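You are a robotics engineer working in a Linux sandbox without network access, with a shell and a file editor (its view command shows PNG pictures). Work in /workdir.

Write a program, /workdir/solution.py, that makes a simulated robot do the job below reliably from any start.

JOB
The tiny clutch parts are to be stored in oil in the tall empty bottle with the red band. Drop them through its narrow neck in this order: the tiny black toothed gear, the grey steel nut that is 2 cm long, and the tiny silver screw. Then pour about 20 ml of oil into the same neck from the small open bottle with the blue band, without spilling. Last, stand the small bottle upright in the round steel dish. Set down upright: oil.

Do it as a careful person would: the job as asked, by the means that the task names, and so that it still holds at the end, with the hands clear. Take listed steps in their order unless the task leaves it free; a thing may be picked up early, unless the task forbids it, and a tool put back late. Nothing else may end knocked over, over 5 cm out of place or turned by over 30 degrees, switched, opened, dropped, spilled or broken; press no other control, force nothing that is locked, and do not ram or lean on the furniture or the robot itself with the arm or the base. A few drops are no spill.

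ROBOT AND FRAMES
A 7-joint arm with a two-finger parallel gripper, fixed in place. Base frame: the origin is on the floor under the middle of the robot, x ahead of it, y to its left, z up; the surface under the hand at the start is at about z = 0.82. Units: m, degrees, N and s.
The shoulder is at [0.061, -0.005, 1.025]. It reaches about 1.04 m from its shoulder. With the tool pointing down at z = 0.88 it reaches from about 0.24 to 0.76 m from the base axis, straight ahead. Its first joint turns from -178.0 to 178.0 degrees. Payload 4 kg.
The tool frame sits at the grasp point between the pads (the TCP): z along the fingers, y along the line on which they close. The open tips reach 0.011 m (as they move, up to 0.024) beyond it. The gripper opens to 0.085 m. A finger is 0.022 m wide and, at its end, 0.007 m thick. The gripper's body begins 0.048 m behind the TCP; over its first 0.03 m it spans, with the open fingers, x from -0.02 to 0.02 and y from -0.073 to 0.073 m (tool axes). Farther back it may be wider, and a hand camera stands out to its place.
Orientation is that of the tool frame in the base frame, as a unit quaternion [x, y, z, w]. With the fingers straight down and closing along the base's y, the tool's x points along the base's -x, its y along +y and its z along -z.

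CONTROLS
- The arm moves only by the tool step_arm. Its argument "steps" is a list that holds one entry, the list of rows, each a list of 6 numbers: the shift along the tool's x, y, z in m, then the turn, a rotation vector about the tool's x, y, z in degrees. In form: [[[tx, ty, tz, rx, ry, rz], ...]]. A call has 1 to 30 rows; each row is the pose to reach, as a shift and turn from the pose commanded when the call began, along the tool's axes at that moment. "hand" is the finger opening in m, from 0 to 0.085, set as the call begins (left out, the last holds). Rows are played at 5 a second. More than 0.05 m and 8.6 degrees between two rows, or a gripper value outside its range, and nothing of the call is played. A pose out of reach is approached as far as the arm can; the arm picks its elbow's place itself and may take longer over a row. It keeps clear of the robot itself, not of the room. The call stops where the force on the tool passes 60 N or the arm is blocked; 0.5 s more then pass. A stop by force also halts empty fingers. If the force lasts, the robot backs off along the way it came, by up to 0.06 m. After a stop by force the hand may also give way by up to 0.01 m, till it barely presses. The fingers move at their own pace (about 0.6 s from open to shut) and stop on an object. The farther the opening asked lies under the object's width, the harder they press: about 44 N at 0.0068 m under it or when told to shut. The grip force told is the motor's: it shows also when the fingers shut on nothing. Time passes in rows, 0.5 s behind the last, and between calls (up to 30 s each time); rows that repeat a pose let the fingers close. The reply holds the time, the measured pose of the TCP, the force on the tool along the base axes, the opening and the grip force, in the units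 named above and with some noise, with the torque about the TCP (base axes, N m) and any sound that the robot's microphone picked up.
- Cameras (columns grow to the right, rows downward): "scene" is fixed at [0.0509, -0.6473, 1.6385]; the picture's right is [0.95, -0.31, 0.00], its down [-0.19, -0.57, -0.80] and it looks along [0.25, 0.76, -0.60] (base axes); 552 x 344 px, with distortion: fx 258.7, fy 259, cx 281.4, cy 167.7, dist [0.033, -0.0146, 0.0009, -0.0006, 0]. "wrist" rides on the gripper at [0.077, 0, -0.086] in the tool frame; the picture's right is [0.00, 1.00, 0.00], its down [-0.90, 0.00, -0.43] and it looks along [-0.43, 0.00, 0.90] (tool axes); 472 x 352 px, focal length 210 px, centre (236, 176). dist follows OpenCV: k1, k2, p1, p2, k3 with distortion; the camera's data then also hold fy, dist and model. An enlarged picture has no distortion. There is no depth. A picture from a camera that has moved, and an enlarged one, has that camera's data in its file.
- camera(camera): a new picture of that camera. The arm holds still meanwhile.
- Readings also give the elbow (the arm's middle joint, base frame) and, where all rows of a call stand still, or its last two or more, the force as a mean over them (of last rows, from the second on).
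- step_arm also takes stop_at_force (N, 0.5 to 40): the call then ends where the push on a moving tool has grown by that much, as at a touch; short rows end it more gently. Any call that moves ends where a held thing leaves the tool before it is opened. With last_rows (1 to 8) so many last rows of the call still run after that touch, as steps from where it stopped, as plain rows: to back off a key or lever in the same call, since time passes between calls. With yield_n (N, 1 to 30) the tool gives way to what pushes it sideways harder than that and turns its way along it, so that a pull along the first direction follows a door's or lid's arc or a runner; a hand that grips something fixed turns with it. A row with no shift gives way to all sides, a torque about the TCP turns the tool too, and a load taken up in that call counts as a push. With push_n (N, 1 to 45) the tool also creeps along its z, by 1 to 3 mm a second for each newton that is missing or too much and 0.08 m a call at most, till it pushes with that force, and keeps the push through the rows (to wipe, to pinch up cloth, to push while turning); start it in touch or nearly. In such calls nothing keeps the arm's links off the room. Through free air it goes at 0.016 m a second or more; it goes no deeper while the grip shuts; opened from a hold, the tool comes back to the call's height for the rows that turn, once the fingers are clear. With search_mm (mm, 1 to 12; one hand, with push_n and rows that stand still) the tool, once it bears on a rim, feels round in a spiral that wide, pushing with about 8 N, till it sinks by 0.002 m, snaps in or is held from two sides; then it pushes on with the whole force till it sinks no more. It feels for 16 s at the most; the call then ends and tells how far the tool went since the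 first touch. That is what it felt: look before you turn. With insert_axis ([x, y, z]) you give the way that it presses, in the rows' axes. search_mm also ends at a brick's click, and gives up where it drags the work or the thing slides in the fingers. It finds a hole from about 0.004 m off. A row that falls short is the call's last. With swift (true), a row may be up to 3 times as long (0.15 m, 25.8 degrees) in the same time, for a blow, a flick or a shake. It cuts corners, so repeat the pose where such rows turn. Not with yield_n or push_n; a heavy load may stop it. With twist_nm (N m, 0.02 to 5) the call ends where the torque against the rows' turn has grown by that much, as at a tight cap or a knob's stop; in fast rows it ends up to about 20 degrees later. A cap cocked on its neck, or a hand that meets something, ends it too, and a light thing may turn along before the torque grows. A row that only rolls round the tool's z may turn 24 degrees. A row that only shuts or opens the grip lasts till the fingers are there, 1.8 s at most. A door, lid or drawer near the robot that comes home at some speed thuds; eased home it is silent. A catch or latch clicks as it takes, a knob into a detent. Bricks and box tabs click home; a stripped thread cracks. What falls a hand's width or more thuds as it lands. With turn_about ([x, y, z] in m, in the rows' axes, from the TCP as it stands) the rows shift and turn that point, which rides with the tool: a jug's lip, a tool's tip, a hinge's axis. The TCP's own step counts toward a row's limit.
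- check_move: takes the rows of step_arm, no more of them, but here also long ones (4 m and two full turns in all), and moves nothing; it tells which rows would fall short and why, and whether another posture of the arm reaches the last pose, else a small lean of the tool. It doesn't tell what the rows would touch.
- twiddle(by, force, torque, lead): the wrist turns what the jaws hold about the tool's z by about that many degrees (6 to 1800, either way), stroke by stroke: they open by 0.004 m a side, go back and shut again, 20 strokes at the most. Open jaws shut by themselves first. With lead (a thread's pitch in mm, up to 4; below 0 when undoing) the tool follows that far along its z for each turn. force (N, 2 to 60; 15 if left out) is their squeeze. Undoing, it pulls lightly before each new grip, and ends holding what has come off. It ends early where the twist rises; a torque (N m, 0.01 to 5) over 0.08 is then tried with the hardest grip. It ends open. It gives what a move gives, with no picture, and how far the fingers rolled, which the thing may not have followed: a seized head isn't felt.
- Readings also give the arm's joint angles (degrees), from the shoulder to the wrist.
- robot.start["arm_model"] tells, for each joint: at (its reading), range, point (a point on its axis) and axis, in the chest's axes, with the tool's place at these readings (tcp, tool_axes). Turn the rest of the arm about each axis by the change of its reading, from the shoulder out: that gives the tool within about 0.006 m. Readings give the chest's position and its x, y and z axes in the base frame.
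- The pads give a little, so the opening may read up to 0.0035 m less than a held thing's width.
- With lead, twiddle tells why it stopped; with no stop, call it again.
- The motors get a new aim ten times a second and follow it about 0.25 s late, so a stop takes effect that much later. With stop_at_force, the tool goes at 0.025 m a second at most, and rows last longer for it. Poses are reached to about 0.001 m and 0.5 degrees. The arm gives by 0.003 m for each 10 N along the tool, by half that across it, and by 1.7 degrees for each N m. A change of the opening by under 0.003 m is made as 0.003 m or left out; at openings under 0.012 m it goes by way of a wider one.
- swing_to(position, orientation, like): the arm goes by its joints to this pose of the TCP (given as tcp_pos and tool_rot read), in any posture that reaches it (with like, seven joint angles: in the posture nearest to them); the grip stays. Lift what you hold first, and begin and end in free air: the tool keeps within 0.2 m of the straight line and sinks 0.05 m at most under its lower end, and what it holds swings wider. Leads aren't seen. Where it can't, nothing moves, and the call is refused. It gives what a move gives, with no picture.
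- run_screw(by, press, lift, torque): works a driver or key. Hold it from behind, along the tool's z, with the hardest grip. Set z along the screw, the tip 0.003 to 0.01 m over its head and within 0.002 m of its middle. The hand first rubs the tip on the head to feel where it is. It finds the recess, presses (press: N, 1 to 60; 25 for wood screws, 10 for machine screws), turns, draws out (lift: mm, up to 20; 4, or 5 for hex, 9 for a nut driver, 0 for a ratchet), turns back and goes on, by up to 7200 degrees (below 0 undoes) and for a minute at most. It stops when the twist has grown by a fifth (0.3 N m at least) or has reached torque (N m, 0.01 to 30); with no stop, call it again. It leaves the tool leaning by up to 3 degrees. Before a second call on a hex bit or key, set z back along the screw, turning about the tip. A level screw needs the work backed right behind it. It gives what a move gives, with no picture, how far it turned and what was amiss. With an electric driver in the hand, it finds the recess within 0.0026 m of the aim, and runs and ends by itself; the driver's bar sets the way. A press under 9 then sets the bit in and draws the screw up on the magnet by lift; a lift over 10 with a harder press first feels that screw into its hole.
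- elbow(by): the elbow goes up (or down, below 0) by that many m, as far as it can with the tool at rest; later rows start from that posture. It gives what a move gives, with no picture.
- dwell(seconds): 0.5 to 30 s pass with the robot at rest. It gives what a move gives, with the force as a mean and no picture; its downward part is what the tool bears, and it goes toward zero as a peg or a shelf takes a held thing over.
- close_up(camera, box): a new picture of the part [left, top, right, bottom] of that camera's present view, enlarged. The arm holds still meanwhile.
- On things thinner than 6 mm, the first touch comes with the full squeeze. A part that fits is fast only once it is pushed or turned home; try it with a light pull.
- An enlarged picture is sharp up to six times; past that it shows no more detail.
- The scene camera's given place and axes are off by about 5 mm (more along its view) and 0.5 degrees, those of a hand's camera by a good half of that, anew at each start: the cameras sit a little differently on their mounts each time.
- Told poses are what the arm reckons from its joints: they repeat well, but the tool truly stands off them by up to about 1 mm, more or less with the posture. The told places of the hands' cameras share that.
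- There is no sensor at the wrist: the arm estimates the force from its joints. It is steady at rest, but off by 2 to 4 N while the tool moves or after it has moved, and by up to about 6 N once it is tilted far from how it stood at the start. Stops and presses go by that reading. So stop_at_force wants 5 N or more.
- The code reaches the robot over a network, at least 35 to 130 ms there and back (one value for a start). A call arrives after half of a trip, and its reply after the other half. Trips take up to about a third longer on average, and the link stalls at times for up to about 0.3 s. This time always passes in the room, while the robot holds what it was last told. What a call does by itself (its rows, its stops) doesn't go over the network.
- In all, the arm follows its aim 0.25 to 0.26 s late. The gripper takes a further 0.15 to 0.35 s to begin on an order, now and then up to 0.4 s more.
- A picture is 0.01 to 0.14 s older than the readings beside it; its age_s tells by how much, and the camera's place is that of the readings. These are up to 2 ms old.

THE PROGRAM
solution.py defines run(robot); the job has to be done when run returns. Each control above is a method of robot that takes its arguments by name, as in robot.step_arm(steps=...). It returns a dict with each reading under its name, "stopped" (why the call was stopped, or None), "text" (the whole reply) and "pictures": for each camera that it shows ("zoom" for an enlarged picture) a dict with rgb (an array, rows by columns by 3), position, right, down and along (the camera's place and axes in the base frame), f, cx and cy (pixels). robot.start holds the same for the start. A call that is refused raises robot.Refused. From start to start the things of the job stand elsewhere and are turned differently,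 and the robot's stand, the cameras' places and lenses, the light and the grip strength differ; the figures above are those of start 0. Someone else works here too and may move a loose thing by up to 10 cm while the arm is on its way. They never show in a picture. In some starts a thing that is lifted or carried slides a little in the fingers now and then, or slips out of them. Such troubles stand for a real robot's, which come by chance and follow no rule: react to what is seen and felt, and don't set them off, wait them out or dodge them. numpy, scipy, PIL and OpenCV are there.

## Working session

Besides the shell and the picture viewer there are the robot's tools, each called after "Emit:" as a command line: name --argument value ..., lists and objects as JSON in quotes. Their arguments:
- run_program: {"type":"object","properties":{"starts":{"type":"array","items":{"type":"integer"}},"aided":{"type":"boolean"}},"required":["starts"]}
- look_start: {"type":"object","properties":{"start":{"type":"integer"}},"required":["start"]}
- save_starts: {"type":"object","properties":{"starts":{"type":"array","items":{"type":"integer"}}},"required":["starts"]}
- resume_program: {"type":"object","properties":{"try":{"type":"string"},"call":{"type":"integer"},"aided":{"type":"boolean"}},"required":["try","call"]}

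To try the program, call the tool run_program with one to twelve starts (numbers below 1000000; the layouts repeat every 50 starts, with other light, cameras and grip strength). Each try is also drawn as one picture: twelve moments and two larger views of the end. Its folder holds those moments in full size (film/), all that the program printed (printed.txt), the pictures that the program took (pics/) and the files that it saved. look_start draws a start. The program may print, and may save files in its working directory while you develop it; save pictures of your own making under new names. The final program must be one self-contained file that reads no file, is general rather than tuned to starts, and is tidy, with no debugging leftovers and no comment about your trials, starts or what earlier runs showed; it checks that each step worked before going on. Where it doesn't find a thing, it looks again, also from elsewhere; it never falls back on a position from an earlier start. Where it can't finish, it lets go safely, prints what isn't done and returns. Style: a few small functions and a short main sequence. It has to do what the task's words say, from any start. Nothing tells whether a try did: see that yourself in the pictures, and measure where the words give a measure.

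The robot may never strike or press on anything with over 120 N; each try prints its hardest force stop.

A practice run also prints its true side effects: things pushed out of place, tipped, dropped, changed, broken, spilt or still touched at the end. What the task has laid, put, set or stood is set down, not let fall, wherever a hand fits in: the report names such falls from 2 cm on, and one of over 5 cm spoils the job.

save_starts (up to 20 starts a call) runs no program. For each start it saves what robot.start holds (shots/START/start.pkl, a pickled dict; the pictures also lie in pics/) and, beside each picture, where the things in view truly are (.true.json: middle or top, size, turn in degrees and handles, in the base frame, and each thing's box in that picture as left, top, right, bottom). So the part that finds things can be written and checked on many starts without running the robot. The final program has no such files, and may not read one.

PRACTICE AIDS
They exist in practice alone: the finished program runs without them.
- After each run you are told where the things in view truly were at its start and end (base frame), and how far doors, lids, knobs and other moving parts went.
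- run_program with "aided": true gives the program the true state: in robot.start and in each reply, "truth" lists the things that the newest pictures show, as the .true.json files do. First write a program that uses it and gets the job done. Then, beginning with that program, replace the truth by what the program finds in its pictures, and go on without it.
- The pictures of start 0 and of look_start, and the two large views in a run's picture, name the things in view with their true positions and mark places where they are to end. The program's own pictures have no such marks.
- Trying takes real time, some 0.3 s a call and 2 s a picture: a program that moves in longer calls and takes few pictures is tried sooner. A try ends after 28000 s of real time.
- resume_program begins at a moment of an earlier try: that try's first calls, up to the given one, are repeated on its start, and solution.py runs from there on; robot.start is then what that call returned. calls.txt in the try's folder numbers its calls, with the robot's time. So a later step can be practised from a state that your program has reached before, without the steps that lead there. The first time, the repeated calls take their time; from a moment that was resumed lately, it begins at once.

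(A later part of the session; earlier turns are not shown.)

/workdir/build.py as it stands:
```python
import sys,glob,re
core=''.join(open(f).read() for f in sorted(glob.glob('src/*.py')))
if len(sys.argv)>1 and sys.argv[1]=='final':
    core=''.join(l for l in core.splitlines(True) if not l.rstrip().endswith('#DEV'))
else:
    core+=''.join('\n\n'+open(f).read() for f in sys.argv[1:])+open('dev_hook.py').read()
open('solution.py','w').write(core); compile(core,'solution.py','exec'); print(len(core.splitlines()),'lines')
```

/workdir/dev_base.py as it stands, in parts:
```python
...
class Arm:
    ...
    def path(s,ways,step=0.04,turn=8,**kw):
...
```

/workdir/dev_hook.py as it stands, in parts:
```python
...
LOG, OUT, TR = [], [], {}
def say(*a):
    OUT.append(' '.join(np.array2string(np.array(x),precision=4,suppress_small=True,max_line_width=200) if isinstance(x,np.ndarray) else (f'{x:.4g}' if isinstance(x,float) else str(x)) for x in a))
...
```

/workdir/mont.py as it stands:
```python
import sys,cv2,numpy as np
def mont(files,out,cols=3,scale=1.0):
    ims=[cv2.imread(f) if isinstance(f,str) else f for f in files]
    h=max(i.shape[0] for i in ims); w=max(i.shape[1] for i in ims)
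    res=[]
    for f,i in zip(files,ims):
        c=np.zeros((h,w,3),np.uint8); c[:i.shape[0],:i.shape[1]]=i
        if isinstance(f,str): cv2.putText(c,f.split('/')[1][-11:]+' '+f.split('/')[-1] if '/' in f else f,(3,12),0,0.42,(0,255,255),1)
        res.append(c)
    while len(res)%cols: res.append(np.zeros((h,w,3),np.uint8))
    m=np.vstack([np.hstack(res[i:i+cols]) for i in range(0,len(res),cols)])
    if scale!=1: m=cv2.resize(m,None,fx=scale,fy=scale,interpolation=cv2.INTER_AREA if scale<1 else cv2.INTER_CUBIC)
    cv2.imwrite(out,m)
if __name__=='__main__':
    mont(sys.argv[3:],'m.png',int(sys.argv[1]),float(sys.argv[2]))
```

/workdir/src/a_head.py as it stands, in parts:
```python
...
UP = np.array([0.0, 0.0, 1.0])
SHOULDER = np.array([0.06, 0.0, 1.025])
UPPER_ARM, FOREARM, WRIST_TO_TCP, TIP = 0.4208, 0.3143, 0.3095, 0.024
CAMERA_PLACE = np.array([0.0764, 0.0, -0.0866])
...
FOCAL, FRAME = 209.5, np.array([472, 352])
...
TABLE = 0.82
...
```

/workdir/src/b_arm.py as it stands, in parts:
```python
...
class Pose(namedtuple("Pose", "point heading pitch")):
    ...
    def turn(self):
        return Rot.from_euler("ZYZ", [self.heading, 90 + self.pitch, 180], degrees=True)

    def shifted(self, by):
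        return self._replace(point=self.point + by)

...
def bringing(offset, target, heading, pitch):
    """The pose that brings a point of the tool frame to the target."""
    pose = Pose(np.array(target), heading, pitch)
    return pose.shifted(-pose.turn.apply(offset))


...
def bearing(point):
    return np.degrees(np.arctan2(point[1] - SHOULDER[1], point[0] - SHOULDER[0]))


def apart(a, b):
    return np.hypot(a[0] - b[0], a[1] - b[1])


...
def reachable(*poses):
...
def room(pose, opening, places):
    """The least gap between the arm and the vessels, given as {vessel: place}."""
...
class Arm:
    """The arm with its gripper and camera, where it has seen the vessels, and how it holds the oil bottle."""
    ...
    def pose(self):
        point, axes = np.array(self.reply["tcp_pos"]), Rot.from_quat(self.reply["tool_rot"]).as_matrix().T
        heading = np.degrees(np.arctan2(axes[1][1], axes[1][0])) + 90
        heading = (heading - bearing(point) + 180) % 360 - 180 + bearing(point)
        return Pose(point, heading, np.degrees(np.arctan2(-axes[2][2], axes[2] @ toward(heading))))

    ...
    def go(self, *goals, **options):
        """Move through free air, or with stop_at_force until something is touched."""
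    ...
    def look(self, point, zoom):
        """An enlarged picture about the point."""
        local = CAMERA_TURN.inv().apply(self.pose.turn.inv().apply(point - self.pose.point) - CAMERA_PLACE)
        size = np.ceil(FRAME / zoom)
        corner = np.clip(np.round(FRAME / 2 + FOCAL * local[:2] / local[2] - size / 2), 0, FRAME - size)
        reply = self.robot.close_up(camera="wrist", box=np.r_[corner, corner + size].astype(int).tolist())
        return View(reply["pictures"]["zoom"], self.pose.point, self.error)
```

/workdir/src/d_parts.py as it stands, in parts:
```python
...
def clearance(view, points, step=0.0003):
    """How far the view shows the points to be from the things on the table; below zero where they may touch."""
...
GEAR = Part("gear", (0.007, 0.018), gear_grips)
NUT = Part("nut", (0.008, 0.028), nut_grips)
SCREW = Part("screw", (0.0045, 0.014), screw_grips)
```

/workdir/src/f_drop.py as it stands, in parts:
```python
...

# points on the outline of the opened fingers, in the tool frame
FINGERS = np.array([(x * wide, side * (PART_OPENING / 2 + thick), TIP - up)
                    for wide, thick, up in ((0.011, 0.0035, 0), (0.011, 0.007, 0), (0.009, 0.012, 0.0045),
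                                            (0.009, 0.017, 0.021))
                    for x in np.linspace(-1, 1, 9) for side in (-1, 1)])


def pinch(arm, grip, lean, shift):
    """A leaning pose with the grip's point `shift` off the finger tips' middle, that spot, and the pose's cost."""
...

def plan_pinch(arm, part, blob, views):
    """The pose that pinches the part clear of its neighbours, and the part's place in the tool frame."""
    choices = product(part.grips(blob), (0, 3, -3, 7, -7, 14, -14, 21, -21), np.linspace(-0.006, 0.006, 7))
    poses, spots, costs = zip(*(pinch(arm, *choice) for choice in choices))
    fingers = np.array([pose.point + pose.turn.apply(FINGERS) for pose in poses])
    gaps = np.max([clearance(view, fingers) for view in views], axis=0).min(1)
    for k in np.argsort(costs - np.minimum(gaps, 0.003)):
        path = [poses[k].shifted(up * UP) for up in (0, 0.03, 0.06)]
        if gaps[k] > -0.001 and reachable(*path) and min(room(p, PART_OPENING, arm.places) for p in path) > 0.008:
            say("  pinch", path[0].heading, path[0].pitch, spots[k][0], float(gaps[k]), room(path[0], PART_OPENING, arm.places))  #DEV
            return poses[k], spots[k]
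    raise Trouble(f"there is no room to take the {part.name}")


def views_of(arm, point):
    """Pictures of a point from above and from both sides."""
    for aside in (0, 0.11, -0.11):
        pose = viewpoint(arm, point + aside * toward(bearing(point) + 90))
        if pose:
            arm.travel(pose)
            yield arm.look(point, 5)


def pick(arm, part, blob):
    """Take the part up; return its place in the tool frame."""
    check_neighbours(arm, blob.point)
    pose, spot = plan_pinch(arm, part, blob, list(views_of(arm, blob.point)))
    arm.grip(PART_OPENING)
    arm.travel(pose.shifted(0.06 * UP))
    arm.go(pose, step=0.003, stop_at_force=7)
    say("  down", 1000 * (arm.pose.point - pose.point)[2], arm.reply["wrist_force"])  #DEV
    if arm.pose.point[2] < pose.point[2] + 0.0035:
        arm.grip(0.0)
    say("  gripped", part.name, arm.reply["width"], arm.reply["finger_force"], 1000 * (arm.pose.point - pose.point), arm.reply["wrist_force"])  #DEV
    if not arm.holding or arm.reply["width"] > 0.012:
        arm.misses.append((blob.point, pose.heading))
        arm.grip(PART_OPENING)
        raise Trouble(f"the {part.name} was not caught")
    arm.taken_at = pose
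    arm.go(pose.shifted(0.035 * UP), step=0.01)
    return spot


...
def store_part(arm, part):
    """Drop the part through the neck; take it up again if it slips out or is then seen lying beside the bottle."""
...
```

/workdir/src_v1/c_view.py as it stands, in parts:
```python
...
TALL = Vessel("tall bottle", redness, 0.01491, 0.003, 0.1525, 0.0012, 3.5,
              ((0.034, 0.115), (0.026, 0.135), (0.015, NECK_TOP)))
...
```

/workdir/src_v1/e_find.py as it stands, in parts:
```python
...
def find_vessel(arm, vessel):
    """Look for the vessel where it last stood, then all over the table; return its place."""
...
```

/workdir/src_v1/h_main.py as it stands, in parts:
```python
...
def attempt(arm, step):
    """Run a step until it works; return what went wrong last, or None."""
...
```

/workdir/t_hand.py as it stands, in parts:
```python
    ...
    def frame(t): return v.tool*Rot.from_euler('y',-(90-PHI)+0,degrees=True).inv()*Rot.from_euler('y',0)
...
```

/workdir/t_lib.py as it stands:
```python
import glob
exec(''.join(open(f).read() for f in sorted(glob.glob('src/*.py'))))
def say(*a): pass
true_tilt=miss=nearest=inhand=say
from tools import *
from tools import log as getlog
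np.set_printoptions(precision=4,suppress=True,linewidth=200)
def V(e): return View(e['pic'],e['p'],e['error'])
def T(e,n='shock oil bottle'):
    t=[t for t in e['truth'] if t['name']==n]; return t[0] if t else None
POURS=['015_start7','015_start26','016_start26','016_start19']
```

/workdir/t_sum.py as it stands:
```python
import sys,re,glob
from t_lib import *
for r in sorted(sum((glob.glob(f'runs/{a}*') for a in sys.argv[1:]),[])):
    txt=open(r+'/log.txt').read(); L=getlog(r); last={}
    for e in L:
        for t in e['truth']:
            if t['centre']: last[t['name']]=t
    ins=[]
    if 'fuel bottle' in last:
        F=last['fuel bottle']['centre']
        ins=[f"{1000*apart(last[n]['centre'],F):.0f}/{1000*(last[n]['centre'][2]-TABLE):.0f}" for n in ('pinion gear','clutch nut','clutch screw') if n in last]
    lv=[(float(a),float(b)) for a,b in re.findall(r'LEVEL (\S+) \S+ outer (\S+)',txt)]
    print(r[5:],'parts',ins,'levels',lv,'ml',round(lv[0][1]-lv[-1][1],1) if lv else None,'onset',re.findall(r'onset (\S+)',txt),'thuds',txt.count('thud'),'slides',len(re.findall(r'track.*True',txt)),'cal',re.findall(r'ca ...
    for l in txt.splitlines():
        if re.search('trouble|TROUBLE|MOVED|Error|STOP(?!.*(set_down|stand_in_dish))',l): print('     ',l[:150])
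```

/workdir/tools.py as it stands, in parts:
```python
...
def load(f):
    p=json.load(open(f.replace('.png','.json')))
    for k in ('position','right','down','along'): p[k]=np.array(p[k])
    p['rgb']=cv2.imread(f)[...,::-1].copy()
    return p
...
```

```bash
cd /workdir && cat dev_fall.py dev_dose.py dev_resume.py t_check.py; ls runs/042_start86 runs/042_start86/pics | head -30; df -h /workdir | tail -1
```

```text
_drop=drop; _n={}
def drop(arm,spot):
    k=_n[len(_done)]=_n.get(len(_done),0)+1
    if k>3: _drop(arm,spot); _done.append(1); return
    rng=np.random.default_rng(len(OUT))
    while True:
        p=np.r_[rng.uniform(0.4,0.58),rng.uniform(-0.15,0.15),TABLE]
        if min(apart(p,q) for q in arm.places.values())>0.075: break
    arm.travel(Pose(p,bearing(p),90).at_height(SAFE_HEIGHT))
    back=Rot.from_quat(arm.reply['tool_rot']).inv(); d=back.apply(0.025*toward(bearing(p)+200))
    arm.reply=arm.robot.step_arm(steps=[[[*(d*i),0,0,0] for i in (1,2,3,4,4)]],hand=PART_OPENING); say('FALL',p)
    raise Trouble('let fall')
_done=[]
def dev_main(robot):
    arm=Arm(robot); attempt(arm,survey)
    for part in (GEAR,NUT,SCREW):
        say('STEP',part.name); say('RESULT',attempt(arm,lambda arm: store_part(arm,part)))
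        if len(_done)<1+(GEAR,NUT,SCREW).index(part): _done.append(0)
def dev_main(robot):
    arm=Arm(robot); survey(arm)
    def go(arm):
        take_bottle(arm)
        heading = bearing(find_vessel(arm, TALL)) + 85 * arm.side
        level(arm)
        arm.places[TALL]=arm.places[TALL]-0.075*toward(heading)
        for tilt in (0,20,40,52,62):
            track(arm); tilt_to(arm,heading,tilt)
        dose(arm,heading,62)
        tilt_to(arm,heading,60,40,0)
        level(arm)
    say(attempt(arm,go))

def dev_main(robot):
    arm=Arm(robot); arm.error=np.array([9.694395493747278e-07, -0.0001563248926847817, 0.001348650518830684, -0.0032526670834650733, -0.0014692937111355307, 0.0006118078191907639])
    arm.places={TALL:np.array([0.519,-0.031,TABLE]),OIL:np.array([0.314,0.006,TABLE]),DISH:np.array([0.564,-0.385,TABLE])}
    arm.hold=first_hold(); arm.taken_at=arm.pose.shifted(-0.03*UP)
    def first(arm):
        if arm.hold: track(arm)
        pour_oil(arm)
    for step in (first,stand_in_dish): say('STEP',attempt(arm,step))
"""Offline judge from a try's pics/ alone: oil level before and after, and a montage of the tall bottle's bottom."""
from t_lib import *
import sys,re,os
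from multiprocessing import Pool
def yellowness(rgb): return (rgb[..., :2].mean(-1) - rgb[..., 2]) / (rgb[..., 1] + rgb[..., 2] + 40)
def view_of(f):
    p=load(f); told=Rot.from_matrix(np.column_stack([p['right'],p['down'],p['along']])); tool=told*CAMERA_TURN.inv()
    v=View(p,p['position']-tool.apply(CAMERA_PLACE),np.zeros(6)); v.name=os.path.basename(f)[:3]
    v.pitch=np.degrees(np.arccos(np.clip(-tool.apply(UP)[2],-1,1))); v.pitch=90-v.pitch if tool.apply([1,0,0])[2]>0 else 90+v.pitch
    return v
def gauge(v):
    hold=new_hold(v,first_hold())
    if hold is None or abs(hold.pitch-v.pitch)>7: return None
    c=v.tcp+v.tool.apply(hold.collar); rgb=cv2.GaussianBlur(v.rgb,(0,0),0.8); Y=yellowness(rgb)
    Y[cv2.dilate((blueness(rgb)>0.2).astype(np.uint8),disc(7))>0]=np.nan
    axis=(v.tool*hold.turn).apply(UP); best=[]
    for h in np.arange(0.012,0.057,0.00025):
        ring=circle(c-(OIL.top-h)*axis,0.0178+np.array([-0.0004,0.0004]),degrees=np.arange(0,360,3))
        sh=np.array([[x,y,0] for x in np.arange(-0.002,0.0021,0.00025) for y in np.arange(-0.002,0.0021,0.00025)])
        s=v.sample(Y,(ring[None]+sh[:,None,None]).reshape(len(sh),-1,3)).reshape(len(sh),-1,2)
        e=np.clip(s[...,0]-s[...,1],-0.06,0.06); sc=np.nansum(e,1)/(np.isfinite(e).sum(1)+15)
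        best.append((sc.max(),h))
    s,h=max(best); return round(1000*h,1),round(float(s),3)
def job(r):
    V_=[view_of(f) for f in sorted(glob.glob(r+'/pics/*_zoom.png'),key=lambda f:int(os.path.basename(f).split('_')[0]))]
    tr=[v for v in V_ if 505<v.f<540 and 17<v.pitch and v.name>'000']
    side=[i for i,v in enumerate(V_) if 17<v.pitch<45 and 505<v.f<540]
    poured=[i for i,v in enumerate(V_) if v.pitch>112 and 505<v.f<540 and side and i>side[0]]
    if not poured: return r,None,None,None,[]
    A=[gauge(V_[i]) for i in side if i<poured[0]][-4:]; B=[gauge(V_[i]) for i in side if i>poured[-1]][-3:]
    A=[a for a in A if a]; B=[b for b in B if b]
    ml=np.median([a[0] for a in A])-max(B,key=lambda b:b[1])[0] if A and B else None
    return r,A,B,ml,[V_[i].picture['rgb'] for i in range(len(V_)) if side[0]<i<poured[0] and V_[i].f>690][:1]
if __name__=='__main__':
    with Pool(2) as p:
        R=p.map(job,sorted(sum((glob.glob(f'runs/{a}*') for a in sys.argv[1:]),[])))
    for r,A,B,ml,_ in R: print(r[5:],'before',A,'after',B,'ML',ml and round(0.995*ml,1))
    m=[0.995*x[3] for x in R if x[3]]; print('mean',np.mean(m),'sd',np.std(m))
runs/042_start86:
calls.txt
film
film.png
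log.pkl
log.txt
pics
printed.txt
solution.py

runs/042_start86/pics:
000_scene.json
000_scene.png
000_wrist.json
000_wrist.png
005_zoom.json
005_zoom.png
008_zoom.json
008_zoom.png
010_zoom.json
010_zoom.png
013_zoom.json
013_zoom.png
015_zoom.json
015_zoom.png
017_zoom.json
017_zoom.png
020_zoom.json
020_zoom.png
022_zoom.json
/dev/vda        252G   15G   67G  19% /
```

```bash
cd /workdir && cat tools.py | head -60; python - <<'E'
from t_lib import *
L=getlog('runs/042_start35')
for e in L:
    v=V(e); t=T(e,'fuel bottle')
    if t and apart(v.origin,t['centre'])<0.02: print(e['n'],e['tag'],round(v.origin[2]-TABLE,3),round(v.f/FOCAL,1),round(1000*apart(v.origin,t['centre']),1))
E
```

```text
import json,cv2,numpy as np,glob,pickle
from mont import mont
def load(f):
    p=json.load(open(f.replace('.png','.json')))
    for k in ('position','right','down','along'): p[k]=np.array(p[k])
    p['rgb']=cv2.imread(f)[...,::-1].copy()
    return p
def log(run): return pickle.load(open(glob.glob(f'runs/{run}*/log.pkl')[0] if '/' not in run else run+'/log.pkl','rb'))
def lab(e,txt=None):
    im=np.ascontiguousarray(e['pic']['rgb'][...,::-1]); cv2.putText(im,txt or e['tag'],(3,14),0,0.5,(0,255,255),1); return im
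6 sight<find_vessel<calibrate<survey<attempt 0.32 3.5 9.0
12 sight<calibrate<survey<attempt 0.326 3.5 4.9
14 sight<calibrate<survey<attempt 0.417 3.5 7.7
16 sight<calibrate<survey<attempt 0.326 3.5 10.2
20 sight<find_vessel<survey<attempt 0.325 3.5 4.5
108 sight<find_vessel<check_neighbours<pick<store_part 0.325 3.5 2.7
130 guesses<search<find_part<store_part 0.325 2.5 3.7
146 sight<find_vessel<check_neighbours<pick<store_part 0.324 3.5 3.5
168 guesses<search<find_part<store_part 0.324 2.5 3.3
186 sight<find_vessel<check_neighbours<pick<store_part 0.325 3.5 3.4
204 sight<find_vessel<check_neighbours<pick<store_part 0.325 3.5 2.4
226 guesses<search<find_part<store_part 0.324 2.5 3.5
258 sight<pour_oil<attempt 0.27 3.5 8.7
259 track<pour_oil<attempt 0.27 2.5 8.7
```

```bash
cd /workdir && python - <<'E'
from t_lib import *
import json,collections
top=collections.defaultdict(list); tall={}
for f in sorted(glob.glob('shots/*/pics/*scene.true.json')):
    d=json.load(open(f)); d=d if isinstance(d,list) else d.get('things',d)
    for t in d:
        c=t.get('centre') or t.get('middle') or t.get('top')
        if c and t.get('size'): top[t['name']].append(c[2]+t['size'][2]/2-TABLE)
        if t['name']=='fuel bottle': tall[int(f.split('/')[1])]=np.r_[c[:2],TABLE]
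for k,v in top.items(): print(k,len(v),round(max(v),3))
print(len(tall))
for h in (0.22,0.25,0.28):
    print(h,[k for k,p in tall.items() if not reachable(bringing(CAMERA_PLACE,p+h*UP,bearing(p),90))])
print(np.round(sorted(apart(p,SHOULDER) for p in tall.values()),2))
E
```

```text
fuel bottle 30 0.168
shock oil bottle 30 0.088
steel parts dish 30 0.024
front foam wheel 8 0.043
exhaust coupler 8 0.026
battery box lid 1 0.046
clutch shoe 2 0.004
model car 1 0.116
fuel tank 1 0.074
flywheel 1 0.012
clutch nut 2 0.02
30
0.22 []
0.25 []
0.28 []
[0.24 0.26 0.29 0.3  0.3  0.32 0.32 0.32 0.32 0.33 0.34 0.35 0.35 0.36 0.36 0.36 0.36 0.37 0.38 0.4  0.42 0.42 0.43 0.43 0.44 0.45 0.46 0.46 0.48 0.48]
```

```bash
cd /workdir && cp -r src src_v2 && python - <<'E'
import re
def sub(f,a,b,n=1):
    s=open(f).read(); assert s.count(a)==n,(f,a,s.count(a)); open(f,'w').write(s.replace(a,b))
F='src/f_drop.py'
sub(F,'''# points on the outline of the opened fingers, in the tool frame
''','''# points on the outline of the opened fingers and of the links above them, in the tool frame
''')
sub(F,'''                    for x in np.linspace(-1, 1, 9) for side in (-1, 1)])
''','''                    for x in np.linspace(-1, 1, 9) for side in (-1, 1)])
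LINKS = np.array([(x, side * out, TIP - up) for out, up in ((0.03, 0.035), (0.05, 0.058))
                  for x in (-0.012, 0, 0.012) for side in (-1, 1)])
''')
sub(F,'''def plan_pinch(arm, part, blob, views):
    """The pose that pinches the part clear of its neighbours, and the part's place in the tool frame."""
''','''def least_gaps(poses, outline, views):
    """For each pose, how near the outline comes to things on the table, as far as any view can tell."""
    points = np.array([pose.point + pose.turn.apply(outline) for pose in poses])
    return np.max([clearance(view, points) for view in views], axis=0).min(1)


def plan_pinch(arm, part, blob, close_views, wide_views):
    """The pose that pinches the part clear of its neighbours, and the part's place in the tool frame."""
''')
sub(F,'''    fingers = np.array([pose.point + pose.turn.apply(FINGERS) for pose in poses])
    gaps = np.max([clearance(view, fingers) for view in views], axis=0).min(1)
    for k in np.argsort(costs - np.minimum(gaps, 0.003)):
''','''    gaps, cramped = least_gaps(poses, FINGERS, close_views), least_gaps(poses, LINKS, wide_views) < 0
    k0 = next((k for k in np.argsort(costs - np.minimum(gaps, 0.003)) if gaps[k] > -0.001 and reachable(poses[k])), 0)  #DEV
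    say("  without links", poses[k0].heading, poses[k0].pitch, spots[k0][0], float(gaps[k0]), cramped[k0], float(cramped.mean()))  #DEV
    for k in np.argsort(costs - np.minimum(gaps, 0.003) + 0.01 * cramped):
''')
sub(F,'''float(gaps[k]), room(path[0]''','''float(gaps[k]), cramped[k], room(path[0]''')
sub(F,'''    """Pictures of a point from above and from both sides."""''','''    """A close and a wide picture of a point, from above and from both sides."""''')
sub(F,'''            yield arm.look(point, 5)
''','''            yield arm.look(point, 5), arm.look(point, 3)
''')
sub(F,'''list(views_of(arm, blob.point)))''','''*zip(*views_of(arm, blob.point)))''')
sub(F,'''    """Take the part up; return its place in the tool frame."""''','''    """Take the part up; return its place in the tool frame, allowing for a thin one to creep along the pads."""''')
sub(F,'''    arm.go(pose.shifted(0.035 * UP), step=0.01)
    return spot
''','''    arm.go(pose.shifted(0.035 * UP), step=0.01)
    return spot * [0.3 if arm.reply["width"] < 0.006 else 1, 1, 1]
''')
E
cat > dev_floor.py <<'E'
def floors(arm):
    place = find_vessel(arm, TALL)
    for h in (0.285,0.25,0.22):
        arm.go(bringing(CAMERA_PLACE, place + h * UP, bearing(place), 90))
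        arm.look(place, 4.5*h/0.25)
        LOG[-1]['tag']='floor'; LOG[-1]['place']=place.copy(); LOG[-1]['h']=h
def dev_main(robot):
    arm=Arm(robot); attempt(arm,survey)
    floors(arm)
    for part in (GEAR,NUT,SCREW):
        say('STEP',part.name); say('RESULT',attempt(arm,lambda arm: store_part(arm,part)))
        floors(arm)
E
python build.py dev_floor.py
```

```text
1020 lines
```

Emit:
run_program --starts '[28,80,81,82,83,84,86,87,88,89]' --aided true

```text
start 28: the program ran to its end; ended at 284 s after 206 calls; force stops 0; side effects: none; picture: runs/043_start28/film.png
truly, at the start (base frame, m): fuel bottle middle [0.403, -0.119, 0.904], turned 55.0 degrees; shock oil bottle middle [0.496, 0.15, 0.864], turned -20.0 degrees; steel parts dish middle [0.547, -0.102, 0.832], turned 26.0 degrees
truly, at the end (base frame, m): pinion gear middle [0.403, -0.099, 0.828], turned -80.0 degrees; fuel bottle middle [0.403, -0.119, 0.904], turned 55.0 degrees; clutch nut middle [0.402, -0.112, 0.832], turned -39.0 degrees; clutch screw middle [0.412, -0.111, 0.826], turned 140.0 degrees; shock oil bottle middle [0.496, 0.15, 0.864], turned -20.0 degrees; steel parts dish middle [0.547, -0.102, 0.832], turned 26.0 degrees; nitro engine middle [0.702, -0.087, 0.865], turned -110.0 degrees
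truly, parts that move: rear belt pulley turns from 0 (shut) to 360 (open) degrees: 1.9 at the start, 1.9 to 1.9 on the way, 1.9 at the end; front belt pulley turns from 0 (shut) to 360 (open) degrees: 1.4 at the start, 1.4 to 1.4 on the way, 1.4 at the end; rear left suspension arm turns from 0 (shut) to 4 (open) degrees: -0 at the start, -0 to -0 on the way, -0 at the end; front left suspension arm turns from 0 (shut) to 4 (open) degrees: -0 at the start, -0 to -0 on the way, -0 at the end; tank lid turns from 0 (shut) to 85 (open) degrees: -0 at the start, -0 to -0 on the way, -0 at the end; bench scale tare button slides from 0 (shut) to 2 (open) mm: -0 at the start, -0 to -0 on the way, -0 at the end; front left tie rod turns from -20 (shut) to 20 (open) degrees: 0 at the start, 0 to 0 on the way, 0 at the end; front left steering knuckle turns from -18 (shut) to 18 (open) degrees: -0 at the start, -0 to -0 on the way, -0 at the end

start 80: the program ran to its end; ended at 292 s after 212 calls; force stops 0; side effects: none; picture: runs/043_start80/film.png
truly, at the start (base frame, m): fuel bottle middle [0.413, -0.155, 0.904], turned -60.0 degrees; shock oil bottle middle [0.369, 0.178, 0.864], turned 173.0 degrees; steel parts dish middle [0.551, -0.12, 0.832], turned 172.0 degrees
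truly, at the end (base frame, m): pinion gear middle [0.414, -0.156, 0.828], turned -94.0 degrees; fuel bottle middle [0.415, -0.153, 0.904], turned -60.0 degrees; clutch nut middle [0.43, -0.147, 0.828], turned -27.0 degrees; clutch screw middle [0.423, -0.144, 0.826], turned 12.0 degrees; shock oil bottle middle [0.369, 0.178, 0.864], turned 173.0 degrees; steel parts dish middle [0.551, -0.12, 0.832], turned 172.0 degrees; nitro engine middle [0.702, -0.087, 0.865], turned -110.0 degrees; clutch shoe middle [0.667, 0.096, 0.822], turned -51.0 degrees
truly, parts that move: bench scale tare button slides from 0 (shut) to 2 (open) mm: -0 at the start, -0 to -0 on the way, -0 at the end; rear belt pulley turns from 0 (shut) to 360 (open) degrees: 1.9 at the start, 1.9 to 1.9 on the way, 1.9 at the end; rear left suspension arm turns from 0 (shut) to 4 (open) degrees: -0 at the start, -0 to -0 on the way, -0 at the end; front left suspension arm turns from 0 (shut) to 4 (open) degrees: -0 at the start, -0 to -0 on the way, -0 at the end; front belt pulley turns from 0 (shut) to 360 (open) degrees: 1.4 at the start, 1.4 to 1.4 on the way, 1.4 at the end; tank lid turns from 0 (shut) to 85 (open) degrees: -0 at the start, -0 to -0 on the way, -0 at the end; front left tie rod turns from -20 (shut) to 20 (open) degrees: 0 at the start, 0 to 0 on the way, 0 at the end; front left steering knuckle turns from -18 (shut) to 18 (open) degrees: -0 at the start, -0 to -0 on the way, -0 at the end

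start 81: the program ran to its end; ended at 312 s after 219 calls; force stops 0; side effects: none; picture: runs/043_start81/film.png
truly, at the start (base frame, m): fuel bottle middle [0.38, -0.154, 0.904], turned -176.0 degrees; shock oil bottle middle [0.494, 0.203, 0.864], turned -169.0 degrees; steel parts dish middle [0.553, -0.333, 0.832], turned 58.0 degrees
truly, at the end (base frame, m): pinion gear middle [0.376, -0.153, 0.828], turned -126.0 degrees; fuel bottle middle [0.38, -0.154, 0.904], turned -176.0 degrees; clutch nut middle [0.395, -0.167, 0.828], turned -93.0 degrees; clutch screw middle [0.398, -0.142, 0.826], turned 91.0 degrees; shock oil bottle middle [0.494, 0.203, 0.864], turned -169.0 degrees; steel parts dish middle [0.553, -0.333, 0.832], turned 58.0 degrees; clutch shoe middle [0.667, 0.046, 0.822], turned -51.0 degrees; nitro engine middle [0.702, -0.137, 0.865], turned -110.0 degrees; clutch shoe middle [0.669, 0.073, 0.822], turned -54.0 degrees
truly, parts that move: front belt pulley turns from 0 (shut) to 360 (open) degrees: 1.4 at the start, 1.4 to 1.4 on the way, 1.4 at the end; rear belt pulley turns from 0 (shut) to 360 (open) degrees: 1.9 at the start, 1.9 to 1.9 on the way, 1.9 at the end; front left suspension arm turns from 0 (shut) to 4 (open) degrees: -0 at the start, -0 to -0 on the way, -0 at the end; tank lid turns from 0 (shut) to 85 (open) degrees: -0 at the start, -0 to -0 on the way, -0 at the end; rear left suspension arm turns from 0 (shut) to 4 (open) degrees: -0 at the start, -0 to -0 on the way, -0 at the end; bench scale tare button slides from 0 (shut) to 2 (open) mm: -0 at the start, -0 to -0 on the way, -0 at the end; front left tie rod turns from -20 (shut) to 20 (open) degrees: 0 at the start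, 0 to 0 on the way, 0 at the end; front left steering knuckle turns from -18 (shut) to 18 (open) degrees: -0 at the start, -0 to -0 on the way, -0 at the end

start 82: the program ran to its end; ended at 305 s after 208 calls; force stops 0; side effects: none; picture: runs/043_start82/film.png
truly, at the start (base frame, m): fuel bottle middle [0.351, 0.148, 0.904], turned 94.0 degrees; shock oil bottle middle [0.365, 0.337, 0.864], turned -60.0 degrees; steel parts dish middle [0.545, -0.183, 0.832], turned -56.0 degrees
truly, at the end (base frame, m): pinion gear middle [0.352, 0.148, 0.828], turned -64.0 degrees; fuel bottle middle [0.351, 0.148, 0.904], turned 94.0 degrees; clutch nut middle [0.36, 0.131, 0.828], turned 39.0 degrees; clutch screw middle [0.325, 0.146, 0.826], turned -157.0 degrees; shock oil bottle middle [0.365, 0.337, 0.864], turned -60.0 degrees; steel parts dish middle [0.545, -0.183, 0.832], turned -56.0 degrees; front foam wheel middle [0.616, 0.273, 0.85], turned -57.0 degrees; exhaust coupler middle [0.655, 0.215, 0.833], turned -90.0 degrees; clutch shoe middle [0.667, 0.096, 0.822], turned -51.0 degrees; clutch shoe middle [0.669, 0.122, 0.822], turned -54.0 degrees; exhaust coupler middle [0.668, 0.2, 0.833], turned -90.0 degrees; exhaust coupler middle [0.681, 0.183, 0.833], turned -90.0 degrees; front belt pulley middle [0.671, 0.237, 0.842], turned to 1.4 degrees (shut 0.0, open 360.0); front left suspension arm middle [0.652, 0.289, 0.841], turned to -0.0 degrees (shut 0.0, open 4.0); front left tie rod middle [0.67, 0.268, 0.849], turned to 0.0 degrees (shut -20.0, open 20.0); flywheel middle [0.696, 0.146, 0.826], turned -54.0 degrees
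truly, parts that move: front belt pulley turns from 0 (shut) to 360 (open) degrees: 1.4 at the start, 1.4 to 1.4 on the way, 1.4 at the end; front left suspension arm turns from 0 (shut) to 4 (open) degrees: -0 at the start, -0 to -0 on the way, -0 at the end; front left tie rod turns from -20 (shut) to 20 (open) degrees: 0 at the start, 0 to 0 on the way, 0 at the end; tank lid turns from 0 (shut) to 85 (open) degrees: -0 at the start, -0 to -0 on the way, -0 at the end; rear belt pulley turns from 0 (shut) to 360 (open) degrees: 1.9 at the start, 1.9 to 1.9 on the way, 1.9 at the end; rear left suspension arm turns from 0 (shut) to 4 (open) degrees: -0 at the start, -0 to -0 on the way, -0 at the end; brake lever turns from 0 (shut) to 25 (open) degrees: -0 at the start, -0 to -0 on the way, -0 at the end; spur gear turns from 0 (shut) to 360 (open) degrees: 1.9 at the start, 1.9 to 1.9 on the way, 1.9 at the end

start 83: the program ran to its end; ended at 359 s after 242 calls; force stops 0; side effects: none; picture: runs/043_start83/film.png
truly, at the start (base frame, m): fuel bottle middle [0.423, 0.198, 0.904], turned 86.0 degrees; shock oil bottle middle [0.298, 0.285, 0.864], turned 155.0 degrees; steel parts dish middle [0.554, -0.146, 0.832], turned 100.0 degrees
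truly, at the end (base frame, m): fuel bottle middle [0.423, 0.198, 0.904], turned 86.0 degrees; clutch nut middle [0.423, 0.199, 0.843], turned -125.0 degrees; clutch screw middle [0.416, 0.202, 0.826], turned 38.0 degrees; shock oil bottle middle [0.298, 0.285, 0.864], turned 155.0 degrees; steel parts dish middle [0.554, -0.146, 0.832], turned 100.0 degrees; front foam wheel middle [0.616, 0.273, 0.85], turned -57.0 degrees; exhaust coupler middle [0.655, 0.215, 0.833], turned -90.0 degrees; exhaust coupler middle [0.668, 0.2, 0.833], turned -90.0 degrees; clutch shoe middle [0.669, 0.122, 0.822], turned -54.0 degrees; front left suspension arm middle [0.652, 0.289, 0.841], turned to -0.0 degrees (shut 0.0, open 4.0); front belt pulley middle [0.671, 0.237, 0.842], turned to 1.4 degrees (shut 0.0, open 360.0); clutch shoe middle [0.667, 0.096, 0.822], turned -51.0 degrees; exhaust coupler middle [0.681, 0.183, 0.833], turned -90.0 degrees; flywheel middle [0.695, 0.146, 0.826], turned -54.0 degrees; battery box lid middle [0.718, 0.21, 0.86], turned -57.0 degrees; clutch bell middle [0.722, 0.108, 0.833], turned -90.0 degrees
truly, parts that move: rear belt pulley turns from 0 (shut) to 360 (open) degrees: 1.9 at the start, 1.9 to 1.9 on the way, 1.9 at the end; rear left suspension arm turns from 0 (shut) to 4 (open) degrees: -0 at the start, -0 to -0 on the way, -0 at the end; front belt pulley turns from 0 (shut) to 360 (open) degrees: 1.4 at the start, 1.4 to 1.4 on the way, 1.4 at the end; front left suspension arm turns from 0 (shut) to 4 (open) degrees: -0 at the start, -0 to -0 on the way, -0 at the end; tank lid turns from 0 (shut) to 85 (open) degrees: -0 at the start, -0 to -0 on the way, -0 at the end; front right suspension arm turns from 0 (shut) to 4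 (open) degrees: -0 at the start, -0 to -0 on the way, -0 at the end; brake lever turns from 0 (shut) to 25 (open) degrees: -0 at the start, -0 to -0 on the way, -0 at the end; spur gear turns from 0 (shut) to 360 (open) degrees: 1.9 at the start, 1.9 to 1.9 on the way, 1.9 at the end

start 84: the program ran to its end; ended at 431 s after 300 calls; force stops 0; side effects: none; picture: runs/043_start84/film.png
truly, at the start (base frame, m): fuel bottle middle [0.468, 0.123, 0.904], turned -155.0 degrees; shock oil bottle middle [0.295, 0.178, 0.864], turned 98.0 degrees; steel parts dish middle [0.581, -0.247, 0.832], turned -93.0 degrees
truly, at the end (base frame, m): pinion gear middle [0.468, 0.123, 0.828], turned -73.0 degrees; fuel bottle middle [0.468, 0.122, 0.904], turned -155.0 degrees; clutch nut middle [0.459, 0.144, 0.834], turned -77.0 degrees; clutch screw middle [0.468, 0.12, 0.835], turned -166.0 degrees; shock oil bottle middle [0.295, 0.178, 0.864], turned 98.0 degrees; front foam wheel middle [0.617, 0.273, 0.85], turned -56.0 degrees; clutch shoe middle [0.667, 0.096, 0.822], turned -51.0 degrees; clutch shoe middle [0.669, 0.122, 0.822], turned -54.0 degrees; exhaust coupler middle [0.655, 0.215, 0.833], turned -90.0 degrees; exhaust coupler middle [0.668, 0.2, 0.833], turned -90.0 degrees; exhaust coupler middle [0.681, 0.183, 0.833], turned -90.0 degrees; flywheel middle [0.695, 0.146, 0.826], turned -54.0 degrees; front left suspension arm middle [0.652, 0.289, 0.841], turned to -0.0 degrees (shut 0.0, open 4.0); clutch bell middle [0.722, 0.108, 0.833], turned -90.0 degrees; battery box lid middle [0.718, 0.211, 0.86], turned -57.0 degrees; rear foam wheel middle [0.759, 0.055, 0.85], turned -57.0 degrees
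truly, parts that move: front left suspension arm turns from 0 (shut) to 4 (open) degrees: -0 at the start, -0 to -0 on the way, -0 at the end; tank lid turns from 0 (shut) to 85 (open) degrees: -0 at the start, -0 to -0 on the way, -0 at the end; rear belt pulley turns from 0 (shut) to 360 (open) degrees: 1.9 at the start, 1.6 to 1.9 on the way, 1.8 at the end; rear left suspension arm turns from 0 (shut) to 4 (open) degrees: -0 at the start, -0 to -0 on the way, -0 at the end; bench scale tare button slides from 0 (shut) to 2 (open) mm: -0 at the start, -0 to -0 on the way, -0 at the end; front right suspension arm turns from 0 (shut) to 4 (open) degrees: -0 at the start, -0 to -0 on the way, -0 at the end; spur gear turns from 0 (shut) to 360 (open) degrees: 1.9 at the start, 1.9 to 1.9 on the way, 1.9 at the end; sanding arm turns from 0 (shut) to 18 (open) degrees: -0 at the start, -0 to -0 on the way, -0 at the end

start 86: the program ran to its end; ended at 250 s after 184 calls; force stops 0; side effects: none; picture: runs/043_start86/film.png
truly, at the start (base frame, m): fuel bottle middle [0.339, 0.148, 0.904], turned -48.0 degrees; clutch nut middle [0.669, 0.104, 0.83], turned -80.0 degrees; shock oil bottle middle [0.384, 0.007, 0.864], turned 139.0 degrees; steel parts dish middle [0.549, -0.17, 0.832], turned 140.0 degrees
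truly, at the end (base frame, m): fuel bottle middle [0.339, 0.148, 0.904], turned -48.0 degrees; clutch nut middle [0.338, 0.148, 0.843], turned 7.0 degrees; clutch screw middle [0.346, 0.137, 0.826], turned 174.0 degrees; shock oil bottle middle [0.384, 0.007, 0.864], turned 139.0 degrees; steel parts dish middle [0.549, -0.17, 0.832], turned 140.0 degrees; front foam wheel middle [0.616, 0.223, 0.85], turned -57.0 degrees; exhaust coupler middle [0.655, 0.165, 0.833], turned -90.0 degrees; exhaust coupler middle [0.667, 0.15, 0.833], turned -90.0 degrees; front left suspension arm middle [0.652, 0.239, 0.841], turned to -0.0 degrees (shut 0.0, open 4.0); clutch shoe middle [0.669, 0.072, 0.822], turned -54.0 degrees; front belt pulley middle [0.671, 0.187, 0.842], turned to 1.4 degrees (shut 0.0, open 360.0); clutch shoe middle [0.667, 0.046, 0.822], turned -51.0 degrees; front left tie rod middle [0.67, 0.218, 0.849], turned to 0.0 degrees (shut -20.0, open 20.0); exhaust coupler middle [0.681, 0.133, 0.833], turned -90.0 degrees; flywheel middle [0.695, 0.096, 0.826], turned -54.0 degrees
truly, parts that move: front left suspension arm turns from 0 (shut) to 4 (open) degrees: -0 at the start, -0 to -0 on the way, -0 at the end; front left tie rod turns from -20 (shut) to 20 (open) degrees: 0 at the start, 0 to 0 on the way, 0 at the end; front belt pulley turns from 0 (shut) to 360 (open) degrees: 1.4 at the start, 1.4 to 1.4 on the way, 1.4 at the end; rear belt pulley turns from 0 (shut) to 360 (open) degrees: 1.9 at the start, 1.9 to 1.9 on the way, 1.9 at the end; rear left suspension arm turns from 0 (shut) to 4 (open) degrees: -0 at the start, -0 to -0 on the way, -0 at the end; tank lid turns from 0 (shut) to 85 (open) degrees: -0 at the start, -0 to -0 on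 the way, -0 at the end; front left steering knuckle turns from -18 (shut) to 18 (open) degrees: -0 at the start, -0 to -0 on the way, -0 at the end; front left axle turns from 0 (shut) to 360 (open) degrees: -1 at the start, -1 to -1 on the way, -1 at the end

start 87: the program ran to its end; ended at 352 s after 245 calls; force stops 0; side effects: none; picture: runs/043_start87/film.png
truly, at the start (base frame, m): fuel bottle middle [0.483, 0.035, 0.904], turned -15.0 degrees; shock oil bottle middle [0.504, 0.424, 0.864], turned -12.0 degrees; steel parts dish middle [0.617, -0.39, 0.832], turned 37.0 degrees
truly, at the end (base frame, m): pinion gear middle [0.483, 0.037, 0.828], turned -72.0 degrees; fuel bottle middle [0.483, 0.035, 0.904], turned -15.0 degrees; clutch nut middle [0.477, 0.022, 0.828], turned 136.0 degrees; clutch screw middle [0.501, 0.018, 0.826], turned -105.0 degrees; steel parts dish middle [0.617, -0.39, 0.832], turned 37.0 degrees; clutch shoe middle [0.717, 0.046, 0.822], turned -51.0 degrees; front foam wheel middle [0.666, 0.223, 0.85], turned -57.0 degrees; exhaust coupler middle [0.705, 0.165, 0.833], turned -90.0 degrees; exhaust coupler middle [0.717, 0.15, 0.833], turned -90.0 degrees; exhaust coupler middle [0.731, 0.133, 0.833], turned -90.0 degrees; flywheel middle [0.746, 0.097, 0.826], turned -54.0 degrees; front left suspension arm middle [0.702, 0.239, 0.841], turned to -0.0 degrees (shut 0.0, open 4.0); clutch bell middle [0.772, 0.058, 0.833], turned -90.0 degrees; battery box lid middle [0.767, 0.161, 0.86], turned -57.0 degrees; nitro engine middle [0.752, -0.137, 0.865], turned -110.0 degrees; rear foam wheel middle [0.809, 0.004, 0.85], turned -57.0 degrees
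truly, parts that move: front left suspension arm turns from 0 (shut) to 4 (open) degrees: -0 at the start, -0 to -0 on the way, -0 at the end; rear belt pulley turns from 0 (shut) to 360 (open) degrees: 1.9 at the start, 1.9 to 1.9 on the way, 1.9 at the end; tank lid turns from 0 (shut) to 85 (open) degrees: -0 at the start, -0 to -0 on the way, -0 at the end; front left steering knuckle turns from -18 (shut) to 18 (open) degrees: -0 at the start, -0 to -0 on the way, -0 at the end; front left tie rod turns from -20 (shut) to 20 (open) degrees: 0 at the start, 0 to 0 on the way, 0 at the end; front belt pulley turns from 0 (shut) to 360 (open) degrees: 1.4 at the start, 1.4 to 1.4 on the way, 1.4 at the end; bench scale tare button slides from 0 (shut) to 2 (open) mm: -0 at the start, -0 to -0 on the way, -0 at the end; tyre sander switch slides from 0 (shut) to 12 (open) mm: 0 at the start, 0 to 0 on the way, 0 at the end

start 88: the program ran to its end; ended at 315 s after 226 calls; force stops 0; side effects: none; picture: runs/043_start88/film.png
truly, at the start (base frame, m): fuel bottle middle [0.381, 0.094, 0.904], turned -147.0 degrees; shock oil bottle middle [0.47, 0.279, 0.864], turned -57.0 degrees; steel parts dish middle [0.619, -0.251, 0.832], turned 84.0 degrees
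truly, at the end (base frame, m): pinion gear middle [0.378, 0.097, 0.828], turned -56.0 degrees; fuel bottle middle [0.381, 0.093, 0.904], turned -147.0 degrees; clutch nut middle [0.398, 0.098, 0.828], turned -12.0 degrees; clutch screw middle [0.388, 0.091, 0.828], turned -113.0 degrees; shock oil bottle middle [0.47, 0.279, 0.864], turned -57.0 degrees; steel parts dish middle [0.619, -0.251, 0.832], turned 84.0 degrees; front foam wheel middle [0.616, 0.223, 0.85], turned -57.0 degrees; exhaust coupler middle [0.655, 0.165, 0.833], turned -90.0 degrees; front left suspension arm middle [0.652, 0.239, 0.841], turned to -0.0 degrees (shut 0.0, open 4.0); flywheel middle [0.695, 0.096, 0.826], turned -54.0 degrees; battery box lid middle [0.718, 0.16, 0.86], turned -57.0 degrees; clutch bell middle [0.722, 0.058, 0.833], turned -90.0 degrees
truly, parts that move: front left suspension arm turns from 0 (shut) to 4 (open) degrees: -0 at the start, -0 to -0 on the way, -0 at the end; tank lid turns from 0 (shut) to 85 (open) degrees: -0 at the start, -0 to -0 on the way, -0 at the end; rear belt pulley turns from 0 (shut) to 360 (open) degrees: 1.9 at the start, 1.9 to 1.9 on the way, 1.9 at the end; rear left suspension arm turns from 0 (shut) to 4 (open) degrees: -0 at the start, -0 to -0 on the way, -0 at the end; front right suspension arm turns from 0 (shut) to 4 (open) degrees: -0 at the start, -0 to -0 on the way, -0 at the end; front right steering knuckle turns from -18 (shut) to 18 (open) degrees: -0 at the start, -0 to -0 on the way, -0 at the end; bench scale tare button slides from 0 (shut) to 2 (open) mm: -0 at the start, -0 to -0 on the way, -0 at the end; sanding arm turns from 0 (shut) to 18 (open) degrees: -0 at the start, -0 to -0 on the way, -0 at the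 end

start 89: the program ran to its end; ended at 302 s after 206 calls; force stops 0; side effects: none; picture: runs/043_start89/film.png
truly, at the start (base frame, m): fuel bottle middle [0.336, -0.194, 0.904], turned 178.0 degrees; shock oil bottle middle [0.429, -0.099, 0.864], turned -174.0 degrees; steel parts dish middle [0.574, -0.405, 0.832], turned -70.0 degrees
truly, at the end (base frame, m): pinion gear middle [0.336, -0.196, 0.828], turned -98.0 degrees; fuel bottle middle [0.335, -0.196, 0.904], turned 178.0 degrees; clutch nut middle [0.311, -0.196, 0.834], turned -97.0 degrees; clutch screw middle [0.331, -0.205, 0.828], turned -94.0 degrees; shock oil bottle middle [0.429, -0.099, 0.864], turned -174.0 degrees; steel parts dish middle [0.574, -0.405, 0.832], turned -70.0 degrees; clutch shoe middle [0.667, -0.004, 0.822], turned -51.0 degrees
truly, parts that move: front belt pulley turns from 0 (shut) to 360 (open) degrees: 1.4 at the start, 1.4 to 1.4 on the way, 1.4 at the end; tank lid turns from 0 (shut) to 85 (open) degrees: -0 at the start, -0 to -0 on the way, -0 at the end; rear belt pulley turns from 0 (shut) to 360 (open) degrees: 1.9 at the start, 1.9 to 1.9 on the way, 1.9 at the end; front left suspension arm turns from 0 (shut) to 4 (open) degrees: -0 at the start, -0 to -0 on the way, -0 at the end; rear left suspension arm turns from 0 (shut) to 4 (open) degrees: -0 at the start, -0 to -0 on the way, -0 at the end; front right suspension arm turns from 0 (shut) to 4 (open) degrees: -0 at the start, -0 to -0 on the way, -0 at the end; front left steering knuckle turns from -18 (shut) to 18 (open) degrees: -0 at the start, -0 to -0 on the way, -0 at the end; front left tie rod turns from -20 (shut) to 20 (open) degrees: 0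 at the start, 0 to 0 on the way, 0 at the end
```

```bash
cd /workdir && python t_sum.py 043 | cut -c1-170; grep -h -A1 "without links" runs/043*/log.txt | grep -v '^--' | paste - - | cut -c1-150
```

```text
043_start28 parts ['20/8', '7/12', '12/6'] levels [] ml None onset [] thuds 3 slides 0 cal ['0.1048 6'] end 206 283.5
        MOVED 140 pinion gear [0.403, -0.119, 0.828] [0.403, -0.099, 0.828]
043_start80 parts ['3/8', '16/8', '12/6'] levels [] ml None onset [] thuds 3 slides 0 cal ['0.08427 6'] end 212 291.9
043_start81 parts ['4/8', '20/8', '22/6'] levels [] ml None onset [] thuds 3 slides 0 cal ['0.08587 6'] end 219 311.7
        MOVED 134 pinion gear [0.379, -0.154, 0.828] [0.376, -0.153, 0.828]
        trouble the screw was not caught
        MOVED 176 clutch screw [0.58, 0.116, 0.822] [0.586, 0.117, 0.822]
043_start82 parts ['1/8', '19/8', '26/6'] levels [] ml None onset [] thuds 2 slides 0 cal ['0.1845 6'] end 208 304.6
043_start83 parts ['0/8', '1/23', '8/6'] levels [] ml None onset [] thuds 3 slides 0 cal ['0.1058 6'] end 242 358.9
        STOP 194 play<pick<store_part<attempt stopped in row 5: the held thing left the tool; the commanded pose is  [0.5793, 0.1666, 0.8785]
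        trouble what the fingers held slipped out
043_start84 parts ['1/8', '24/14', '2/15'] levels [] ml None onset [] thuds 3 slides 0 cal ['0.1034 6'] end 300 430.6
        MOVED 122 clutch nut [0.669, 0.154, 0.83] [0.613, 0.23, 0.83]
        STOP 161 play<pick<store_part<attempt stopped in row 20: the force on the tool changed by as much as was ask [0.6131, 0.2293, 0.8601]
        trouble the nut was not caught
        STOP 181 play<pick<store_part<attempt stopped in row 19: the force on the tool changed by as much as was ask [0.613, 0.2294, 0.8603]
        trouble the nut was not caught
        STOP 201 play<pick<store_part<attempt stopped in row 10: the force on the tool changed by as much as was ask [0.6131, 0.228, 0.8866]
        trouble the nut was not caught
043_start86 parts ['0/8', '1/23', '13/6'] levels [] ml None onset [] thuds 3 slides 0 cal ['0.1064 6'] end 184 250.2
043_start87 parts ['2/8', '14/8', '25/6'] levels [] ml None onset [] thuds 3 slides 0 cal ['0.1048 6'] end 245 352.4
043_start88 parts ['5/8', '18/8', '7/8'] levels [] ml None onset [] thuds 4 slides 0 cal ['0.1404 6'] end 226 315
        MOVED 138 pinion gear [0.381, 0.093, 0.828] [0.378, 0.097, 0.828]
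        STOP 178 play<rise<travel<drop<store_part stopped in row 7: the held thing left the tool; the commanded pose is  [0.5797, 0.1166, 1.0109]
        trouble what the fingers held slipped out
        MOVED 181 clutch screw [0.58, 0.116, 0.822] [0.569, 0.154, 0.824]
043_start89 parts ['1/8', '24/14', '10/8'] levels [] ml None onset [] thuds 3 slides 0 cal ['0.1775 6'] end 206 301.7
        MOVED 112 clutch nut [0.669, 0.054, 0.83] [0.605, 0.088, 0.83]
  without links -12.65 90 0.006 0.001499 True 0.5807	  pinch -7.65 90 0.006 0.00084 False 0.08508
  without links 6.012 90 0.004 0.0015 True 0.7112	  pinch 6.012 90 0.006 0.0015 False 0.09904
  without links 91.53 90 0 0.007918 False 0	  pinch 91.53 90 0 0.007918 False 0.01067
  without links -12.47 90 0.006 0.0009 True 0.6658	  pinch -7.475 90 0.006 0.0003 False 0.1659
  without links 5.571 90 0.004 0.0003 True 0.739	  pinch 5.571 90 0.006 0.0003 False 0.1884
  without links 89.05 90 0 0.008218 False 0	  pinch 89.05 90 0 0.008218 False 0.1299
  without links -10.46 90 0.006 0.0009591 True 0.72	  pinch -15.46 90 0.006 0.0009 False 0.1203
  without links 2.44 90 0.004 0.0009591 True 0.7147	  pinch 17.44 90 0.004 -0.0006 False 0.1313
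  without links 89.44 90 0 0.008218 False 0.001323	  pinch 89.44 90 0 0.008218 False 0.03996
  without links 88.25 90 0 0.007859 False 0.002646	  pinch 88.25 90 0 0.007859 False 0.04683
  without links -15.76 90 0.006 0.0012 False 0.6429	  pinch -15.76 90 0.006 0.0012 False 0.1987
  without links 3.286 90 0.004 0.001079 True 0.7055	  pinch 13.29 90 0.004 0.0003 False 0.2149
  without links 97.02 90 0 0.008218 False 0.007937	  pinch 97.02 90 0 0.008218 False 0.1321
  without links -11.54 90 0.006 0.0015 True 0.698	  pinch -11.54 93 0.006 0.0015 False 0.1414
  without links 5.124 90 0.002 -0.0003 True 0.7262	  pinch 15.12 90 0.004 -0.0009591 False 0.1471
  without links 90.24 90 0 0.008277 False 0	  pinch 90.24 90 0 0.008277 False 0.06317
  without links 73.74 90 0 0.008391 False 0	  pinch 73.74 90 0 0.008391 False 0.06182
  without links -14.02 90 0.006 0.0012 False 0.6565	  pinch -14.02 90 0.006 0.0012 False 0.08253
  without links 23.46 90 0 0.006473 False 0.5194	  pinch 23.46 90 0 0.006473 False 0.08268
  without links -38.63 90 0 0.006113 True 0.4863	  pinch 86.37 90 0 0.006118 False 0.08978
  without links -32.91 90 0 0.006173 True 0.537	  pinch -22.91 90 0 0.005873 False 0.0905
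  without links -57.8 90 0 0.006119 True 0.5282	  pinch 57.2 90 0 0.005932 False 0.0825
  without links 91.39 90 0 0.007859 False 0	  pinch 91.39 90 0 0.007859 False 0.02746
  without links -9.36 90 0.006 0.0009 False 0.5811	  pinch -9.36 90 0.006 0.0009 False 0.1674
  without links 3.038 90 0.006 0.0009 True 0.698	  pinch 13.04 90 0.004 -0.0003 False 0.194
  without links 85.68 90 0 0.008154 False 0	  pinch 85.68 90 0 0.008154 False 0.1456
  without links -8.882 90 0.006 0.001079 False 0.8069	  pinch -8.882 90 0.006 0.001079 False 0.1238
  without links 6.411 90 0.004 0.0006591 True 0.7399	  pinch 16.41 90 0.004 -0.0006 False 0.145
  without links 87.46 90 0 0.007618 False 0.009259	  pinch 87.46 90 0 0.007618 False 0.0798
  without links -11.59 90 0.006 0.001079 True 0.668	  pinch -6.587 90 0.006 0.00042 False 0.1693
  without links 6.593 90 0.004 0.001977 True 0.6799	  pinch 6.593 90 0.006 0.001918 False 0.1842
  without links 89.61 90 0 0.008036 False 0	  pinch 89.61 90 0 0.008036 False 0.09042
  without links 17.68 90 0 0.00809 False 0.00485	  pinch 17.68 90 0 0.00809 False 0.08227
  without links -12.48 90 0.006 0.0009 True 0.7544	  pinch -7.482 90 0.006 0.0006 False 0.19
  without links 8.133 90 0 0.006177 False 0.1257	  pinch 8.133 90 0 0.006177 False 0.1881
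  without links 87.58 90 0 0.007736 False 0.009259	  pinch 87.58 90 0 0.007736 False 0.1553
```

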